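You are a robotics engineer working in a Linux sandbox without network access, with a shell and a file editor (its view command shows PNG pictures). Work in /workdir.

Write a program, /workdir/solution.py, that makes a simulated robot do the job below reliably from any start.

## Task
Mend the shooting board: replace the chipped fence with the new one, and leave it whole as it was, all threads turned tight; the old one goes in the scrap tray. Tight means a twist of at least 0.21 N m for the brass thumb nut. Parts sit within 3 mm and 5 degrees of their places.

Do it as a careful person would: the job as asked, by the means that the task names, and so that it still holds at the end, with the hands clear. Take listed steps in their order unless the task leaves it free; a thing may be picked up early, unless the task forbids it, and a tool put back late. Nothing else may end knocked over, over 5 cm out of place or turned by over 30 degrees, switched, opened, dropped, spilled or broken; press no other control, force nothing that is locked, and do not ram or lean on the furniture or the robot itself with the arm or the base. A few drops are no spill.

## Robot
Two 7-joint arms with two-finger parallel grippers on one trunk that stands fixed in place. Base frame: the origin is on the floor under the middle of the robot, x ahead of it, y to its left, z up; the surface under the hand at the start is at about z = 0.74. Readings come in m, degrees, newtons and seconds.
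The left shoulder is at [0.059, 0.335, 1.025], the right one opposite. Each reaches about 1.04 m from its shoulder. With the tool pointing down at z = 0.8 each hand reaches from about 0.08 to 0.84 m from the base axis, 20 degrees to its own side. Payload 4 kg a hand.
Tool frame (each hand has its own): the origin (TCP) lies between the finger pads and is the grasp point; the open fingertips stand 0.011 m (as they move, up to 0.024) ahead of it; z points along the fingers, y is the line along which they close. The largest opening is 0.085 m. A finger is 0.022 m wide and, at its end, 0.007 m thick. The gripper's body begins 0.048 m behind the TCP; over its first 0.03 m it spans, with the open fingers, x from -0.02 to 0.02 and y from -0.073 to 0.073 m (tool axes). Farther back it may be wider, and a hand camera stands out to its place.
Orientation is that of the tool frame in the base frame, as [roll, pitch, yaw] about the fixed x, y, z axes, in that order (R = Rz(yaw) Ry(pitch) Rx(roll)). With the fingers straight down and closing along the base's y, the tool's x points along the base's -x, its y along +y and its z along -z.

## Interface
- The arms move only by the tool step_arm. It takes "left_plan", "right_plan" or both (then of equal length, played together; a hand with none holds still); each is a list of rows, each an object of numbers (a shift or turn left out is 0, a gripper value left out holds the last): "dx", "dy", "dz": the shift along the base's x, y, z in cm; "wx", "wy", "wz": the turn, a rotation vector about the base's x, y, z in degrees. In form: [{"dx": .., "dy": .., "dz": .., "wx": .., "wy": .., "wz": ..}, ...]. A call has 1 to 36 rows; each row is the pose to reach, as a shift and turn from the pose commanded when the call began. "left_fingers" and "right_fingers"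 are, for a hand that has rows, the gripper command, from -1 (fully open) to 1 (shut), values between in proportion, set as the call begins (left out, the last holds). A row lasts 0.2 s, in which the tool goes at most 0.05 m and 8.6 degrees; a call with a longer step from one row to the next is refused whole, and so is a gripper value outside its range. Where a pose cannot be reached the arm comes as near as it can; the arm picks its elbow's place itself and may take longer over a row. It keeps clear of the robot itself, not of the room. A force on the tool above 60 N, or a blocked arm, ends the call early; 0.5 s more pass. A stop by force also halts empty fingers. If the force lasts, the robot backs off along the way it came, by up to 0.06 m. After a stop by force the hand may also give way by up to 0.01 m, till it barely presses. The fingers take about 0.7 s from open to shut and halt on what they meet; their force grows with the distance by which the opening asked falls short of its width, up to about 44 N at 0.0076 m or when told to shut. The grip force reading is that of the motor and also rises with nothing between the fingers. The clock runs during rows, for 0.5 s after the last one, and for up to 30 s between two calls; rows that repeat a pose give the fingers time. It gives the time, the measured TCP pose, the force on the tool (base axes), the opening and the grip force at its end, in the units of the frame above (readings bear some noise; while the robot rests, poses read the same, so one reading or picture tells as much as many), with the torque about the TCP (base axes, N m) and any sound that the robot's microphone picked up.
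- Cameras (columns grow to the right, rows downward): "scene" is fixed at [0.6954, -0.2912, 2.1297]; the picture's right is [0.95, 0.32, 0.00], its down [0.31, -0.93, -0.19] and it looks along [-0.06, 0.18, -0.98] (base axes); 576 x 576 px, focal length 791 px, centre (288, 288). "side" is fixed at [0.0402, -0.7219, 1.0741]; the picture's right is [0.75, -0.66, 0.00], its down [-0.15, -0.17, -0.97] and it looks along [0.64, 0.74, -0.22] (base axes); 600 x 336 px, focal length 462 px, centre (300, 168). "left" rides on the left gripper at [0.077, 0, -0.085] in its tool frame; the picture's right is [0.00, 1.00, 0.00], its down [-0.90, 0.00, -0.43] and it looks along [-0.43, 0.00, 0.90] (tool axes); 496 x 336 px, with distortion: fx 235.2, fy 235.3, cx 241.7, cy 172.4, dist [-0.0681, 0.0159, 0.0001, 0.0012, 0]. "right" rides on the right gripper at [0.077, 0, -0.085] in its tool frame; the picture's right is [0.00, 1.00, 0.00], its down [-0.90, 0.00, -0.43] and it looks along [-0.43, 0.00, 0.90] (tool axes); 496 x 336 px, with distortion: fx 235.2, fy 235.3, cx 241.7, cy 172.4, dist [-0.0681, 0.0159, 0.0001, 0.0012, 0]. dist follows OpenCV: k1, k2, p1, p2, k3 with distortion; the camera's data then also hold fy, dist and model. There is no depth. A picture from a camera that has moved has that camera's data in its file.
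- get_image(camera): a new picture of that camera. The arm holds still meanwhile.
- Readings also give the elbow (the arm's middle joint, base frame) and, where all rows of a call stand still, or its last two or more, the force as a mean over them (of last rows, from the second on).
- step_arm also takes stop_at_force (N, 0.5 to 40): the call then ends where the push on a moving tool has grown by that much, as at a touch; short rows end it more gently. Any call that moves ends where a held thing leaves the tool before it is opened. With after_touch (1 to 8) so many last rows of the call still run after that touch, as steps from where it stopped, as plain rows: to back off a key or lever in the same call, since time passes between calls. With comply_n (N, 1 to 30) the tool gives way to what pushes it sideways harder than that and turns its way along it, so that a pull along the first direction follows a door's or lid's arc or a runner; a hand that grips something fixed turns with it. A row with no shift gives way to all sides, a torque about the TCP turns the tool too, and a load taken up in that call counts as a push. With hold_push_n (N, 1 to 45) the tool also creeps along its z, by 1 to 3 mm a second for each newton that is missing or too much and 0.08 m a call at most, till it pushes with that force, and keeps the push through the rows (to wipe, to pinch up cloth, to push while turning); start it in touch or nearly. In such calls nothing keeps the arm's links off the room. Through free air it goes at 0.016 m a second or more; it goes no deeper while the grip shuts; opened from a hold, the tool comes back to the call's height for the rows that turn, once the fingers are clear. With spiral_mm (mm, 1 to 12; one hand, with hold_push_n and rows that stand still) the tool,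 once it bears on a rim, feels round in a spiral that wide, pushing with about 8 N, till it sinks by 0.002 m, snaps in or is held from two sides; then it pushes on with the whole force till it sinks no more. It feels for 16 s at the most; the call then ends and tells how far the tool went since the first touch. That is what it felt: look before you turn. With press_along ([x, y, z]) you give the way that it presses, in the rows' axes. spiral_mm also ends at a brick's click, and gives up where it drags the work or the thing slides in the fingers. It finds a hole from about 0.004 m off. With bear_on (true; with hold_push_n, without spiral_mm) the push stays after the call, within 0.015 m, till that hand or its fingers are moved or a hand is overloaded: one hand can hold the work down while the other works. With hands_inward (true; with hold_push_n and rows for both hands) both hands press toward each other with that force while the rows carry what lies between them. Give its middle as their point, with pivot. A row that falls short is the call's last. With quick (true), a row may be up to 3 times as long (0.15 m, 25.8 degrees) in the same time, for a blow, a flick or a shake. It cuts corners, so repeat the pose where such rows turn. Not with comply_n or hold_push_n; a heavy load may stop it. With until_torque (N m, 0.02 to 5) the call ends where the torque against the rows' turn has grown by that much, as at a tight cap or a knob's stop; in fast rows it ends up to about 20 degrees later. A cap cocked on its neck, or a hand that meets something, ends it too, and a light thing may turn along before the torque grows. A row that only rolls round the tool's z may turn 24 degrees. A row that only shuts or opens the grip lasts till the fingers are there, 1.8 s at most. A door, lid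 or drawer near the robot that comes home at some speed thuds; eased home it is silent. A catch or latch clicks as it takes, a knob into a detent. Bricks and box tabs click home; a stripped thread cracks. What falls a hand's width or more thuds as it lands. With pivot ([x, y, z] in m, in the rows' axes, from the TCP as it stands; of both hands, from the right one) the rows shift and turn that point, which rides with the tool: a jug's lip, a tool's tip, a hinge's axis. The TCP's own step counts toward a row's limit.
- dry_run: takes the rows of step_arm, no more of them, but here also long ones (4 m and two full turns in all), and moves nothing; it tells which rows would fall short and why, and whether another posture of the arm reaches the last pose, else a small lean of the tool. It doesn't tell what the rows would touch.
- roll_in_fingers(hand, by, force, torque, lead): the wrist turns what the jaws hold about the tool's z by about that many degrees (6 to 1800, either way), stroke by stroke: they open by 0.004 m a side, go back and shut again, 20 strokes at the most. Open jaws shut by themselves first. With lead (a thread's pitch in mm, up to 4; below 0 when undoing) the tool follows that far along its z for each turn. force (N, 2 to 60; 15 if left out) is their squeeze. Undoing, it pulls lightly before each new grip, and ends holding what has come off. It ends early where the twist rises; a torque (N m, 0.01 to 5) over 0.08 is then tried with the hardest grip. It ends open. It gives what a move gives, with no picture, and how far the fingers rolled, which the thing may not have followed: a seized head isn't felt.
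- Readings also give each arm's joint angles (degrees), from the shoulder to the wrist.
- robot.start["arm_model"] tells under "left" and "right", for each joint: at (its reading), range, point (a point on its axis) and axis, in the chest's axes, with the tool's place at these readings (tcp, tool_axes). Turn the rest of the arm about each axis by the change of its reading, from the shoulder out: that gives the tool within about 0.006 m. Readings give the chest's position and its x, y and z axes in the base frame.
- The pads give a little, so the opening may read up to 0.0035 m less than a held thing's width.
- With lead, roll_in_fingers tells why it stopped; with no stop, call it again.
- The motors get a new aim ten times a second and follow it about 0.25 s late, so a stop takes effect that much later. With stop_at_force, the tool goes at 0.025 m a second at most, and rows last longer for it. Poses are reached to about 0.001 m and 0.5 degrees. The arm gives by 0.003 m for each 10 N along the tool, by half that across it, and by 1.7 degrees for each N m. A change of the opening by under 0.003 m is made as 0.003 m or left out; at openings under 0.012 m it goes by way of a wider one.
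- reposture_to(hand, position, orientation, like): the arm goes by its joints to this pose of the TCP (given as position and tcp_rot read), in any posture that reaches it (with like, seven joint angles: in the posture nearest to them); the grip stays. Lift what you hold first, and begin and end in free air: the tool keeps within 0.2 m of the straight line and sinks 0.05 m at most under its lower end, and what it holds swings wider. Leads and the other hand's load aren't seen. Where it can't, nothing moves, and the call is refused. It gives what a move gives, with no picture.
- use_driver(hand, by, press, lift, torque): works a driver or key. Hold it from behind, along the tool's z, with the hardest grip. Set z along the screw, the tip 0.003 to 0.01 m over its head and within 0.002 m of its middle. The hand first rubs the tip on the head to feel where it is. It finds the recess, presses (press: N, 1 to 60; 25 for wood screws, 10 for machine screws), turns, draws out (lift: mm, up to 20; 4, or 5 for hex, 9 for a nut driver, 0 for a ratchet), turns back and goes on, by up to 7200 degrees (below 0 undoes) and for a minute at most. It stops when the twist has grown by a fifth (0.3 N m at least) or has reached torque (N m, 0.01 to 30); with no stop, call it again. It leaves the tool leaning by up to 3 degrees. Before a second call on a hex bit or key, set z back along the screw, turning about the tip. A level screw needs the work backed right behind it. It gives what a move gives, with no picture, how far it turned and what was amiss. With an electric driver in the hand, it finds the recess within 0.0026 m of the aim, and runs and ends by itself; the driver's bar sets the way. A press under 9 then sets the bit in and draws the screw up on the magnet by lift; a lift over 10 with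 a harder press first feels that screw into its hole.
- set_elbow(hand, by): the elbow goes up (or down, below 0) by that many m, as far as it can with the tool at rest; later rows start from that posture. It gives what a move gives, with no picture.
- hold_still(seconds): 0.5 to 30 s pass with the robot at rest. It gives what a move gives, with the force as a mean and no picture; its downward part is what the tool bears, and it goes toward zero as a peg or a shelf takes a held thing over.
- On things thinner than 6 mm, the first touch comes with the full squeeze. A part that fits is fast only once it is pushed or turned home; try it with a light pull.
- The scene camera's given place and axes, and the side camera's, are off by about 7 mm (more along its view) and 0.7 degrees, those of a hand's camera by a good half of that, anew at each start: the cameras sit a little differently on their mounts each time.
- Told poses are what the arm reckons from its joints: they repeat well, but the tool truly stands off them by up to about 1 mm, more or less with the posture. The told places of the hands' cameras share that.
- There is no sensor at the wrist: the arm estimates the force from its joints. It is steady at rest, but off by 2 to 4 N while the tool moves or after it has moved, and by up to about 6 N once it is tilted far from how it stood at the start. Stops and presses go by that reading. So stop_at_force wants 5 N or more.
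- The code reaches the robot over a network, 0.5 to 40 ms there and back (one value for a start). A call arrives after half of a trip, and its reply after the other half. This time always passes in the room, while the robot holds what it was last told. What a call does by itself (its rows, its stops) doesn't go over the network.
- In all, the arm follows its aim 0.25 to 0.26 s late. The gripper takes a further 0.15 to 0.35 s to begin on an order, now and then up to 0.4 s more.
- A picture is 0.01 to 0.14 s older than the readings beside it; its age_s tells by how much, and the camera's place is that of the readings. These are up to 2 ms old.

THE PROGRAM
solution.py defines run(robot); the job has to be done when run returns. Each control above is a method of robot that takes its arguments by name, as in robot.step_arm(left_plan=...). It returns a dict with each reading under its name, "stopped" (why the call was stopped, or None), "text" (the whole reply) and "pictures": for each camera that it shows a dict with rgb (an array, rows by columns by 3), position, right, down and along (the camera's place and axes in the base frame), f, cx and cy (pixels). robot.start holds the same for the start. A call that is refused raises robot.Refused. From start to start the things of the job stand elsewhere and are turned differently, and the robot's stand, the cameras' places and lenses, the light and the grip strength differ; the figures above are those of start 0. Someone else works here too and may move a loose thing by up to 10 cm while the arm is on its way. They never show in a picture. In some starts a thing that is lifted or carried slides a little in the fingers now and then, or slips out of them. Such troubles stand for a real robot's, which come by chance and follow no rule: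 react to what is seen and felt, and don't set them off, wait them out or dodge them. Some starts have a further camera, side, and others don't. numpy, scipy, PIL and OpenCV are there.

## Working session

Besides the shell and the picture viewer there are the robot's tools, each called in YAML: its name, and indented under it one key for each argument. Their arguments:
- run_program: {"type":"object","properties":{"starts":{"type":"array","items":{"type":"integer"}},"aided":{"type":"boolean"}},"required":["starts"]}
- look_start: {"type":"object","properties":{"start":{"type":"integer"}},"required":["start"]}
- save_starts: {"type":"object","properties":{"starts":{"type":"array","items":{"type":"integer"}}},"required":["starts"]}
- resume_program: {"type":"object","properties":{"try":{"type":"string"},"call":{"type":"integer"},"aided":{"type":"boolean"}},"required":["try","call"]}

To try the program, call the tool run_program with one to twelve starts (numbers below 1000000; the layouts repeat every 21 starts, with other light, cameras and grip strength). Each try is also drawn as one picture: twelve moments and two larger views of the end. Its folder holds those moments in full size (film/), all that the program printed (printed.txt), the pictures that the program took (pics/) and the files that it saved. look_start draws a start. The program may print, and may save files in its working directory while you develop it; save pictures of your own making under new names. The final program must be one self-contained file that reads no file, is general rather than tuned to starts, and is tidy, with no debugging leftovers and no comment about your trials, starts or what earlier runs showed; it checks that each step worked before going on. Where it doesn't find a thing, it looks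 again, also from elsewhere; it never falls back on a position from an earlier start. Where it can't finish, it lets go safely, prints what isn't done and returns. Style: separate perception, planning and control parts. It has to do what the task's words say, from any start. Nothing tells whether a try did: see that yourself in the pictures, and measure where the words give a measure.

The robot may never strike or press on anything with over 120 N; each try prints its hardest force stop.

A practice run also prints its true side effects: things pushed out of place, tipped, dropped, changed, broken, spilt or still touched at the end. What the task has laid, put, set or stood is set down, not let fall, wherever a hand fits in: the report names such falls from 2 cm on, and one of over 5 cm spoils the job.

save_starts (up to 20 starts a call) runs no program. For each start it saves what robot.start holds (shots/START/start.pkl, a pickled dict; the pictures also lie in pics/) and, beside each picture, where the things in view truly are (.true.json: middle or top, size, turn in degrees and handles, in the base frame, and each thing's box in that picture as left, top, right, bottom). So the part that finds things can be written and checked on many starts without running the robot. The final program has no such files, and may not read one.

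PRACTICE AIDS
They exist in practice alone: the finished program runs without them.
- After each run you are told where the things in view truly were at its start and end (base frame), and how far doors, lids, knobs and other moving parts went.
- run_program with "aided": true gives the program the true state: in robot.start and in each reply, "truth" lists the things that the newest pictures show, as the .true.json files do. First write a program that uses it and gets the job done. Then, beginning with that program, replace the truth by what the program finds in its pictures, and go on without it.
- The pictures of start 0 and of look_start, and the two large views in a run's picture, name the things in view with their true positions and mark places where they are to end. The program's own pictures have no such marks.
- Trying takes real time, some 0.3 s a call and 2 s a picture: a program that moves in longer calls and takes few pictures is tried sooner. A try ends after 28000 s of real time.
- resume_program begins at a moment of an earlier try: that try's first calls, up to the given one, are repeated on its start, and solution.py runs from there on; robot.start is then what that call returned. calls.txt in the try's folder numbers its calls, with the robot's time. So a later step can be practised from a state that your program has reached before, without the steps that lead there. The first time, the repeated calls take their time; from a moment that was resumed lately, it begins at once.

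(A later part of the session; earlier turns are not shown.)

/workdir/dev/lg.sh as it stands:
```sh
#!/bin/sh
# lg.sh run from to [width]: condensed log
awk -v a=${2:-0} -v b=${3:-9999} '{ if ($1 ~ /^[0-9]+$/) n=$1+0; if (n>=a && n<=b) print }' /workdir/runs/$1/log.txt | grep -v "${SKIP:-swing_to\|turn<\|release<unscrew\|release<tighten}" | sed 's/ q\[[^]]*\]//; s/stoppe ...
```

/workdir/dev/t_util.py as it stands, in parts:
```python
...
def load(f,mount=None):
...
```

run_program:
  starts: [1,3,4,12]
  aided: true

```text
start 1: the program ran to its end; ended at 1218 s after 840 calls; force stops 0; side effects: none; picture: runs/019_start1/film.png
truly, at the start (base frame, m): new fence middle [0.751, -0.366, 0.752], turned -26.0 degrees; clamping bar middle [0.67, -0.135, 0.803], turned -90.0 degrees; brass thumb nut middle [0.62, -0.135, 0.818], turned -90.0 degrees; brass thumb nut middle [0.72, -0.135, 0.818], turned -90.0 degrees; chipped fence middle [0.67, -0.135, 0.784], turned -90.0 degrees; scrap tray top [0.645, 0.197, 0.746], turned -90.0 degrees; scrap tray middle [0.645, 0.197, 0.756], turned -90.0 degrees; shooting board middle [0.64, -0.065, 0.781], turned -90.0 degrees; shooting board leaflet middle [0.901, -0.038, 0.873], turned -86.0 degrees
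truly, at the end (base frame, m): new fence middle [0.67, -0.135, 0.784], turned -90.0 degrees; clamping bar middle [0.671, -0.134, 0.803], turned -90.0 degrees; brass thumb nut middle [0.629, -0.066, 0.78], turned 40.0 degrees; brass thumb nut middle [0.64, -0.2, 0.78], turned 27.0 degrees; chipped fence middle [0.645, 0.196, 0.758], turned -90.0 degrees; scrap tray top [0.645, 0.197, 0.746], turned -90.0 degrees; scrap tray middle [0.645, 0.197, 0.756], turned -90.0 degrees
Trouble: the thumb nut cannot be taken.
Trouble: the thumb nut cannot be taken.
Trouble: the thumb nut cannot be taken.
Trouble: the thumb nut cannot be taken.
Trouble: the thumb nut cannot be taken.
Trouble: the thumb nut cannot be taken.
Trouble: the thumb nut cannot be taken.
Trouble: the thumb nut left the fingers.
Not done: screw on and tighten the far nut; screw on and tighten the near nut; check the mended board.
sim 1218.1 calls 840 real 1356

start 3: the program ran to its end; ended at 995 s after 580 calls; force stops 0; side effects: none; picture: runs/019_start3/film.png
truly, at the start (base frame, m): new fence middle [0.747, -0.285, 0.752], turned -112.0 degrees; clamping bar middle [0.72, -0.085, 0.803], turned -90.0 degrees; brass thumb nut middle [0.67, -0.085, 0.818], turned -90.0 degrees; brass thumb nut middle [0.77, -0.085, 0.818], turned -90.0 degrees; chipped fence middle [0.72, -0.085, 0.784], turned -90.0 degrees; scrap tray top [0.695, 0.247, 0.746], turned -90.0 degrees; shooting board middle [0.69, -0.015, 0.781], turned -90.0 degrees; scrap tray middle [0.695, 0.247, 0.756], turned -90.0 degrees
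truly, at the end (base frame, m): new fence middle [0.72, -0.085, 0.784], turned -90.0 degrees; clamping bar middle [0.72, -0.085, 0.803], turned -90.0 degrees; brass thumb nut middle [0.671, -0.085, 0.818], turned 14.0 degrees; brass thumb nut middle [0.771, -0.085, 0.818], turned -76.0 degrees; chipped fence middle [0.696, 0.247, 0.758], turned -90.0 degrees; scrap tray top [0.695, 0.247, 0.746], turned -90.0 degrees; scrap tray middle [0.695, 0.247, 0.756], turned -90.0 degrees
The board is mended.
sim 994.8 calls 580 real 1147

start 4: the program ran to its end; ended at 821 s after 418 calls; force stops 0; side effects: none; picture: runs/019_start4/film.png
truly, at the start (base frame, m): new fence middle [0.457, -0.234, 0.752], turned -60.0 degrees; clamping bar middle [0.62, -0.035, 0.803], turned -90.0 degrees; brass thumb nut middle [0.57, -0.035, 0.818], turned -90.0 degrees; brass thumb nut middle [0.67, -0.035, 0.818], turned -90.0 degrees; chipped fence middle [0.62, -0.035, 0.784], turned -90.0 degrees; scrap tray top [0.595, 0.297, 0.746], turned -90.0 degrees; shooting board middle [0.59, 0.035, 0.781], turned -90.0 degrees; scrap tray middle [0.595, 0.297, 0.756], turned -90.0 degrees
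truly, at the end (base frame, m): new fence middle [0.62, -0.036, 0.784], turned -91.0 degrees; clamping bar middle [0.62, -0.036, 0.803], turned -91.0 degrees; brass thumb nut middle [0.569, -0.036, 0.818], turned 7.0 degrees; brass thumb nut middle [0.669, -0.036, 0.818], turned 16.0 degrees; chipped fence middle [0.594, 0.297, 0.758], turned -90.0 degrees; scrap tray top [0.595, 0.297, 0.746], turned -90.0 degrees; scrap tray middle [0.595, 0.297, 0.756], turned -90.0 degrees
The board is mended.
sim 821.1 calls 418 real 1027

start 12: the program ran to its end; ended at 26 s after 17 calls; force stops 0; side effects: none; picture: runs/019_start12/film.png
truly, at the start (base frame, m): new fence middle [0.781, -0.425, 0.752], turned -158.0 degrees; clamping bar middle [0.72, -0.185, 0.803], turned -90.0 degrees; brass thumb nut middle [0.67, -0.185, 0.818], turned -90.0 degrees; brass thumb nut middle [0.77, -0.185, 0.818], turned -90.0 degrees; chipped fence middle [0.72, -0.185, 0.784], turned -90.0 degrees; scrap tray top [0.695, 0.147, 0.746], turned -90.0 degrees; scrap tray middle [0.695, 0.147, 0.756], turned -90.0 degrees; shooting board middle [0.69, -0.115, 0.781], turned -90.0 degrees
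truly, at the end (base frame, m): new fence middle [0.781, -0.425, 0.752], turned -158.0 degrees; clamping bar middle [0.72, -0.185, 0.803], turned -90.0 degrees; brass thumb nut middle [0.67, -0.185, 0.818], turned -90.0 degrees; brass thumb nut middle [0.77, -0.185, 0.818], turned -90.0 degrees; chipped fence middle [0.72, -0.185, 0.784], turned -90.0 degrees; scrap tray top [0.695, 0.147, 0.746], turned -90.0 degrees
Trouble: the left hand did not get to where it was sent.
Trouble: the left hand did not get to where it was sent.
Trouble: the left hand did not get to where it was sent.
Trouble: the left hand did not get to where it was sent.
Trouble: the left hand did not get to where it was sent.
Trouble: the left hand did not get to where it was sent.
Trouble: the left hand did not get to where it was sent.
Trouble: the left hand did not get to where it was sent.
Trouble: the left hand did not get to where it was sent.
Trouble: the left hand did not get to where it was sent.
Trouble: the left hand did not get to where it was sent.
Trouble: the left hand did not get to where it was sent.
Trouble: the left hand did not get to where it was sent.
Trouble: the left hand did not get to where it was sent.
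Trouble: the left hand did not get to where it was sent.
Trouble: the left hand did not get to where it was sent.
Not done: find the board and the new fence; take off the near nut; take off the far nut; take off the clamping bar; take off the chipped fence; lay the chipped fence in the scrap tray; fit the new fence; fit the clamping bar; screw on and tighten the far nut; screw on and tighten the near nut; check the mended board.
sim 25.6 calls 17 real 18
```

```bash
cd /workdir; head -8 runs/019_start12/log.txt | cut -c1-250; python3 - <<'EOF'
import pickle,numpy as np
for s in range(21):
    d=pickle.load(open(f'shots/{s}/start.pkl','rb'))
    print(s,d['left_position'],d['left_tcp_rot'],d['left_joint angles'],d['right_position'],d['right_tcp_rot'][2],d['right_joint angles'])
EOF
```

```text
==== find the board and the new fence at call 0 t=0 real=0
   1 6s l travel<park<survey n24 p[430.6,428.1,1038.3] h-3 e[10.6,-21.9,2.3,1.3,0.4,-3.0] F[17.2,-33.3,3.5] Tz-0.84 o81.6/0 q[-16,11,-2,95,1,73,16]  
!!!! FellShort('the left hand did not get to where it was sent')
==== find the board and the new fence at call 1 t=6 real=4
   2 6s l travel<park<survey n2 p[430.8,428.0,1038.3] h-3 e[10.8,-22.0,2.3,1.3,0.4,-2.8] F[17.1,-33.1,3.6] Tz-0.85 o81.6/0 q[-16,11,-2,95,1,73,16]  
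!!!! FellShort('the left hand did not get to where it was sent')
==== find the board and the new fence at call 2 t=6 real=5
   3 7s l travel<park<survey n2 p[430.8,428.0,1038.3] h-3 e[10.8,-22.0,2.3,1.3,0.4,-2.8] F[17.0,-33.2,3.5] Tz-0.84 o81.6/0 q[-16,11,-2,95,1,73,16]  
0 [0.5085, 0.19, 1.0347] [180.0, 0.0, 179.8] [-11.1, 29.9, -47.3, 78.6, 21.8, 80.9, 144.4] [0.5492, -0.3008, 0.9862] -179.9 [-29.0, 40.0, -60.2, 80.3, 34.6, 79.4, 148.6]
1 [0.5274, 0.1309, 1.0136] [180.0, 0.0, 180.0] [2.2, 33.4, -37.2, 73.4, 19.8, 79.5, 141.7] [0.4725, -0.268, 1.0544] 180.0 [-37.2, 34.5, -79.0, 85.7, 33.9, 87.2, 138.8]
2 [0.4501, 0.0936, 1.0784] [-180.0, 0.0, -180.0] [17.0, 21.5, -21.5, 75.4, 7.8, 84.5, 142.1] [0.5162, -0.3553, 1.0024] -179.9 [29.6, 27.5, 50.8, 88.0, -21.8, 74.9, -156.1]
3 [0.4469, 0.1065, 1.0742] [180.0, 0.1, 179.9] [14.4, 20.4, -22.9, 78.0, 7.9, 83.1, 143.1] [0.4655, -0.2807, 1.0772] 179.9 [-39.8, 31.7, -78.8, 83.7, 31.0, 89.4, 142.6]
4 [0.439, 0.1368, 1.0561] [180.0, 0.0, -180.0] [8.8, 18.1, -25.1, 84.8, 7.7, 78.8, 145.7] [0.5084, -0.1928, 1.0281] -180.0 [-12.2, 30.2, -48.3, 79.8, 22.5, 79.7, 143.8]
5 [0.4922, 0.2304, 1.0294] [180.0, 0.0, -180.0] [-6.6, 22.1, -28.3, 85.0, 10.6, 75.6, 157.4] [0.4264, -0.1708, 1.0646] -179.9 [-10.4, 17.8, -45.8, 87.6, 12.7, 80.1, 144.0]
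6 [0.4439, 0.1199, 1.0929] [180.0, 0.0, -180.0] [8.1, 19.9, -30.4, 76.5, 9.9, 86.2, 142.4] [0.4603, -0.2893, 1.0292] -180.0 [-43.0, 38.5, -85.5, 91.8, 38.5, 85.7, 135.4]
7 [0.4379, 0.1411, 1.059] [180.0, 0.0, -180.0] [5.1, 18.2, -29.6, 84.8, 9.1, 79.3, 144.8] [0.4903, -0.2338, 0.9884] 180.0 [-22.4, 30.9, -55.0, 90.1, 26.1, 72.7, 143.4]
8 [0.4548, 0.0695, 1.0389] [-180.0, 0.0, -180.0] [23.0, 24.1, -15.9, 78.2, 6.6, 78.6, 141.0] [0.5353, -0.3254, 0.9993] 180.0 [-35.1, 39.4, -65.2, 81.9, 35.6, 81.0, 149.6]
9 [0.5341, 0.1025, 1.0224] [-180.0, 0.1, -179.9] [9.3, 34.1, -30.5, 68.2, 16.8, 81.8, 142.2] [0.4586, -0.2913, 1.0854] -180.0 [-42.6, 30.8, -80.3, 83.8, 30.3, 90.4, 144.1]
10 [0.4074, 0.2135, 1.087] [-180.0, 0.0, -179.9] [-33.1, 18.6, -69.6, 89.3, 17.4, 84.4, 142.7] [0.5152, -0.173, 1.003] -180.0 [-8.8, 33.0, -47.2, 80.4, 24.2, 77.1, 140.8]
11 [0.4506, 0.0893, 1.0711] [180.0, -0.1, -180.0] [17.1, 22.1, -22.0, 76.0, 8.1, 83.5, 141.5] [0.4582, -0.3851, 1.0253] -180.0 [35.7, 20.1, 60.1, 95.5, -18.0, 74.9, -152.3]
12 [0.4462, 0.1113, 1.0454] [-179.9, 0.0, 180.0] [1.9, 24.1, -41.7, 82.4, 15.9, 79.4, 136.1] [0.464, -0.2833, 1.0938] -180.0 [-39.8, 29.3, -76.6, 81.4, 28.5, 90.9, 145.6]
13 [0.4931, 0.2284, 1.0377] [180.0, 0.0, -180.0] [-5.0, 21.6, -26.4, 83.7, 9.7, 76.9, 158.1] [0.4111, -0.2055, 1.0777] -180.0 [-32.1, 21.4, -72.4, 89.8, 20.6, 83.8, 138.6]
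14 [0.451, 0.0904, 1.0612] [180.0, 0.0, 180.0] [16.6, 22.2, -22.5, 77.7, 8.4, 81.6, 141.2] [0.5154, -0.262, 1.0315] 180.0 [-24.4, 31.0, -54.8, 81.0, 25.2, 80.8, 149.6]
15 [0.4961, 0.222, 1.0408] [-180.0, -0.1, -180.0] [-4.8, 22.3, -27.6, 82.3, 10.3, 78.0, 156.8] [0.4799, -0.2549, 1.0782] -180.0 [-30.5, 28.3, -66.2, 80.5, 25.7, 87.4, 145.9]
16 [0.5296, 0.1218, 1.002] [-180.0, 0.0, -179.9] [4.6, 34.0, -34.5, 73.7, 18.9, 77.8, 141.5] [0.4999, -0.4152, 1.057] -179.9 [30.1, 28.6, 67.3, 82.7, -26.3, 85.8, -143.5]
17 [0.4538, 0.0746, 1.0317] [-180.0, 0.0, 180.0] [21.8, 24.0, -16.9, 79.8, 7.0, 77.2, 141.1] [0.4809, -0.2533, 1.0584] -180.0 [-33.1, 34.3, -76.0, 83.1, 33.2, 87.9, 138.6]
18 [0.4502, 0.0945, 1.0429] [180.0, 0.0, 180.0] [14.1, 22.8, -25.4, 80.8, 9.8, 78.6, 140.2] [0.4997, -0.2147, 1.0564] -180.0 [-17.0, 28.1, -51.7, 78.6, 21.8, 83.5, 146.2]
19 [0.4808, 0.2536, 1.0242] [180.0, 0.0, 180.0] [-33.4, 36.3, -75.5, 88.0, 35.3, 83.1, 136.4] [0.4941, -0.2264, 1.0469] -180.0 [-22.2, 29.4, -58.3, 81.5, 25.0, 82.5, 144.2]
20 [0.4522, 0.0838, 1.0804] [180.0, 0.0, -180.0] [19.0, 22.3, -20.3, 73.8, 7.6, 85.2, 141.5] [0.5188, -0.3526, 0.9972] 179.9 [-41.2, 39.0, -68.5, 85.4, 36.4, 80.3, 150.9]
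```

```bash
cd /workdir && grep -n "====\|!!!!" runs/019_start1/log.txt; SKIP="ease_down\|swing_to\|turn<\|release<unscrew" dev/lg.sh 019_start1 60 150 260 | sed 's/tray\[[^ ]* *//; s/board\[[^ ]* *//; s/chi\[[^ ]* *//; s/new\[[^ ]* *//' | cut -c1-170 | head -40
```

```text
1:==== find the board and the new fence at call 0 t=0 real=0
17:==== take off the near nut at call 11 t=29 real=27
74:==== take off the far nut at call 63 t=176 real=185
131:==== take off the clamping bar at call 115 t=323 real=345
149:==== take off the chipped fence at call 128 t=342 real=360
167:==== lay the chipped fence in the scrap tray at call 141 t=363 real=376
205:==== fit the new fence at call 167 t=408 real=411
275:==== fit the clamping bar at call 224 t=468 real=468
321:==== screw on and tighten the far nut at call 260 t=507 real=519
424:!!!! Trouble('the thumb nut cannot be taken')
425:==== screw on and tighten the far nut at call 338 t=606 real=661
528:!!!! Trouble('the thumb nut cannot be taken')
529:==== screw on and tighten the far nut at call 416 t=700 real=891
632:!!!! Trouble('the thumb nut cannot be taken')
633:==== screw on and tighten the far nut at call 494 t=796 real=972
736:!!!! Trouble('the thumb nut cannot be taken')
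737:==== screw on and tighten the far nut at call 572 t=888 real=1052
840:!!!! Trouble('the thumb nut cannot be taken')
841:==== screw on and tighten the far nut at call 650 t=982 real=1148
944:!!!! Trouble('the thumb nut cannot be taken')
945:==== screw on and tighten the far nut at call 728 t=1077 real=1234
1048:!!!! Trouble('the thumb nut cannot be taken')
1049:==== screw on and tighten the far nut at call 806 t=1173 real=1318
1091:!!!! Trouble('the thumb nut left the fingers')
1092:==== other at call 838 t=1214 real=1353
1094:==== other at call 839 t=1215 real=1354
  60 174s r move<set_down<lay_aside n11 p[629.9,-65.1,798.6] h25 e[0.8,-0.3,-0.0,0.1,-0.0,-0.0] F[1.0,-0.5,1.3] Tz0.21 o28.9/42  STOP10 the force on the tool changed by a
  61 175s r set_fingers<release<set_down n1 p[629.9,-65.1,798.6] h25 e[0.8,-0.3,-0.0,0.1,0.0,-0.0] F[1.1,-0.4,1.1] Tz0.22 o39.9/0  
  62 176s r move<back_off<set_down n5 p[630.3,-65.3,853.5] h25 e[1.3,-0.3,-0.1,0.1,-0.0,-0.0] F[-0.4,-0.8,1.2] Tz0.13 o39.9/0  
  63 PIC right bar[670,-135,803]/-90/0 nut[629,-66,780]/40/0 nut[720,-135,818]/-90/0 
       fit see_lying nut s0.98 c1.00/0.00 m[630.6,-64.7,781.6] y25.2 t0 d[0.6,-0.3,0.4,-0.0,0.0,-0.0]
==== take off the far nut at call 63 t=176 real=185
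  64 178s r travel<find<reach_round n5 p[712.1,-136.7,892.1] h17 e[1.0,-0.1,-0.3,-0.2,0.2,0.1] F[1.8,-2.3,1.3] Tz0.28 o55.9/0  
  65 PIC right bar[670,-135,803]/-90/0 nut[629,-66,780]/40/0 nut[720,-135,818]/-90/0 
       fit see_board board s0.93 c0.99/0.00 m[640.7,-64.9,755.8] y0.5 t0 d[0.7,-0.5,-0.2,-0.1,-0.0,0.0]
  66 179s r travel<reach_down<reach_round n2 p[721.5,-133.8,865.3] h17 e[0.3,0.3,0.1,-0.1,-0.0,0.1] F[-1.0,-1.2,2.9] Tz0.1 o42.9/0  
  67 181s r move<reach_down<reach_round n7 p[721.2,-134.4,836.0] h17 e[-0.0,-0.3,-0.2,0.0,-0.1,0.1] F[-0.2,-0.3,1.8] Tz0.18 o42.9/0  
 107 314s r move<comes_up<unscrew n3 p[719.9,-134.8,845.9] h17 e[-0.3,0.0,-1.8,-0.1,0.1,0.3] F[-4.8,-1.4,-1.0] Tz0.09 o28.9/41  
 108 316s r move<lift<unscrew n5 p[720.8,-134.2,866.7] h17 e[0.6,0.6,-0.5,-0.1,-0.1,0.2] F[-0.9,-0.6,0.1] Tz0.01 o28.9/42  
 109 PIC right bar[670,-135,803]/-90/0 nut[629,-66,780]/40/0 nut[722,-134,849]/31/0 
       fit see_load nut s1.00 c1.00/0.00 m[723.1,-133.4,849.6] y16.9 t0 d[1.7,0.6,0.6,-0.2,0.6,-0.0]
 110 318s r travel<carry_over<lay_aside n8 p[698.8,-65.1,822.2] h23 e[1.5,1.1,0.3,0.2,-0.0,-0.1] F[-1.3,0.4,-0.2] Tz0.16 o28.9/42  
 111 PIC right bar[670,-135,803]/-90/0 nut[629,-66,780]/40/0 nut[700,-65,804]/36/1 
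       fit see_load nut s1.00 c1.00/0.00 m[701.5,-64.0,805.3] y22.6 t0 d[0.3,-0.1,0.2,0.0,0.1,0.0]
 112 321s r move<set_down<lay_aside n12 p[698.1,-66.0,798.6] h23 e[0.8,0.0,-0.1,0.1,-0.0,-0.1] F[-1.8,-0.6,3.3] Tz0.13 o28.9/42  STOP10 the force on the tool changed by a
 113 322s r set_fingers<release<set_down n1 p[698.1,-66.0,798.6] h23 e[0.8,0.0,-0.1,0.1,-0.0,-0.1] F[-1.9,-0.6,3.0] Tz0.14 o39.9/0  
 114 323s r move<back_off<set_down n5 p[697.5,-66.3,852.9] h23 e[0.6,-0.1,-0.8,-0.3,0.1,-0.1] F[-1.9,-1.7,1.6] Tz0.04 o39.9/0  
 115 PIC right bar[670,-135,803]/-90/0 nut[629,-66,780]/40/0 nut[699,-66,780]/36/0 
       fit see_lying nut s0.98 c1.00/0.00 m[701.1,-64.7,781.6] y22.7 t0 d[1.5,0.4,1.0,-0.0,0.1,-0.0]
==== take off the clamping bar at call 115 t=323 real=345
 116 325s r travel<find<pick n5 p[670.4,-135.3,873.7] h0 e[0.2,-0.0,-0.2,0.0,-0.1,0.0] F[0.2,-0.3,2.3] Tz0.17 o52.1/0  
 117 PIC right bar[670,-135,803]/-90/0 nut[629,-66,780]/40/0 nut[699,-66,780]/36/0 
       fit see_board board s0.98 c0.98/0.00 m[641.0,-64.2,756.4] y0.5 t0 d[1.3,1.4,0.4,0.0,0.1,0.0]
 118 327s r travel<reach_down<take n2 p[672.1,-133.7,848.4] h1 e[0.4,0.2,-0.1,-0.2,0.1,0.1] F[-1.5,-1.4,0.8] Tz0.08 o44.1/0  
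 119 328s r move<reach_down<take n7 p[672.0,-134.1,823.0] h1 e[0.3,-0.2,0.1,-0.2,0.1,0.1] F[-0.3,-1.8,1.7] Tz0.12 o44.1/0  
 120 330s r set_fingers<grip<take n1 p[672.0,-134.1,823.0] h1 e[0.3,-0.2,0.1,-0.2,0.1,-0.0] F[-1.1,-2.0,2.5] Tz0.09 o25.8/41  
 121 334s r move<lift<take n13 p[671.8,-133.6,879.3] h1 e[-0.2,0.5,-0.2,-0.2,0.1,0.1] F[-1.3,-0.8,-1.3] Tz0.04 o25.8/42  
 122 PIC right bar[670,-134,859]/-90/0 nut[629,-66,780]/40/0 nut[699,-66,780]/36/0 
       fit see_load clamping bar s0.93 c0.99/0.00 m[671.8,-133.2,860.2] y0.8 t0 d[0.3,0.5,0.6,0.0,-0.3,0.2]
 123 336s r travel<carry_over<lay_aside n9 p[671.6,-200.2,828.9] h0 e[-0.7,0.1,-0.2,-0.1,0.0,-0.2] F[-0.6,0.3,2.5] Tz0.25 o25.8/42  
 124 PIC right bar[670,-201,809]/-90/0 nut[629,-66,780]/40/0 nut[699,-66,780]/36/0 
       fit see_load clamping bar s0.95 c0.99/0.00 m[671.7,-199.9,809.9] y0.4 t0 d[0.1,-0.0,0.0,0.0,0.0,0.1]
 125 339s r move<set_down<lay_aside n14 p[672.3,-200.5,798.8] h0 e[0.2,-0.2,0.0,-0.1,0.0,-0.1] F[-0.3,-0.6,3.5] Tz0.18 o25.8/42  STOP12 the force on the tool changed by a
 126 340s r set_fingers<release<set_down n1 p[672.3,-200.5,798.7] h0 e[0.2,-0.2,-0.1,-0.1,0.0,-0.1] F[-0.3,-0.5,3.1] Tz0.19 o36.9/0  
 127 342s r move<back_off<set_down n5 p[672.7,-199.8,853.7] h0 e[0.3,0.2,-0.1,-0.1,-0.1,-0.1] F[-0.6,-0.2,1.7] Tz0.11 o36.9/0  
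 128 PIC right bar[671,-201,779]/-90/0 nut[629,-66,780]/40/0 nut[699,-66,780]/36/0 
```

```bash
cd /workdir && ls && wc -l src/*.py && cat dev/build.sh && cat dev/lg.sh && ls runs | tail -20
```

```text
dev
old
out
pics
runs
shots
solution.py
src
start0
  198 src/p1_geometry.py
  385 src/p2_perception.py
  251 src/p3_planning.py
  166 src/p4_control.py
  626 src/p5_job.py
 1626 total
#!/bin/sh
# build.sh final | build.sh dev [FIRST LAST [STATE CALL0]]
cd /workdir
cat src/p*.py > solution.py
if [ "$1" = dev ]; then
  printf '\nFIRST, LAST, STATE, CALL0 = %s, %s, "%s", %s\n' "${2:-0}" "${3:-99}" "${4:-}" "${5:-0}" >> solution.py
  cat dev/hooks.py $EXTRA >> solution.py
fi
python3 -c "import ast;ast.parse(open('solution.py').read())" && wc -l solution.py
#!/bin/sh
# lg.sh run from to [width]: condensed log
awk -v a=${2:-0} -v b=${3:-9999} '{ if ($1 ~ /^[0-9]+$/) n=$1+0; if (n>=a && n<=b) print }' /workdir/runs/$1/log.txt | grep -v "${SKIP:-swing_to\|turn<\|release<unscrew\|release<tighten}" | sed 's/ q\[[^]]*\]//; s/stopped in row \([0-9]*\) ([a-z]* hand): /STOP\1 /; s/; the commanded.*//; s/shooting //; s/thumb //' | cut -c1-${4:-200}
012_start1
012_start11
012_start13
012_start2
012_start4
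012_start5
012_start6
012_start7
012_start8
012_start9
013_start0
014_start0
015_start0
016_start0
017_start0
018_start0
019_start1
019_start12
019_start3
019_start4
```

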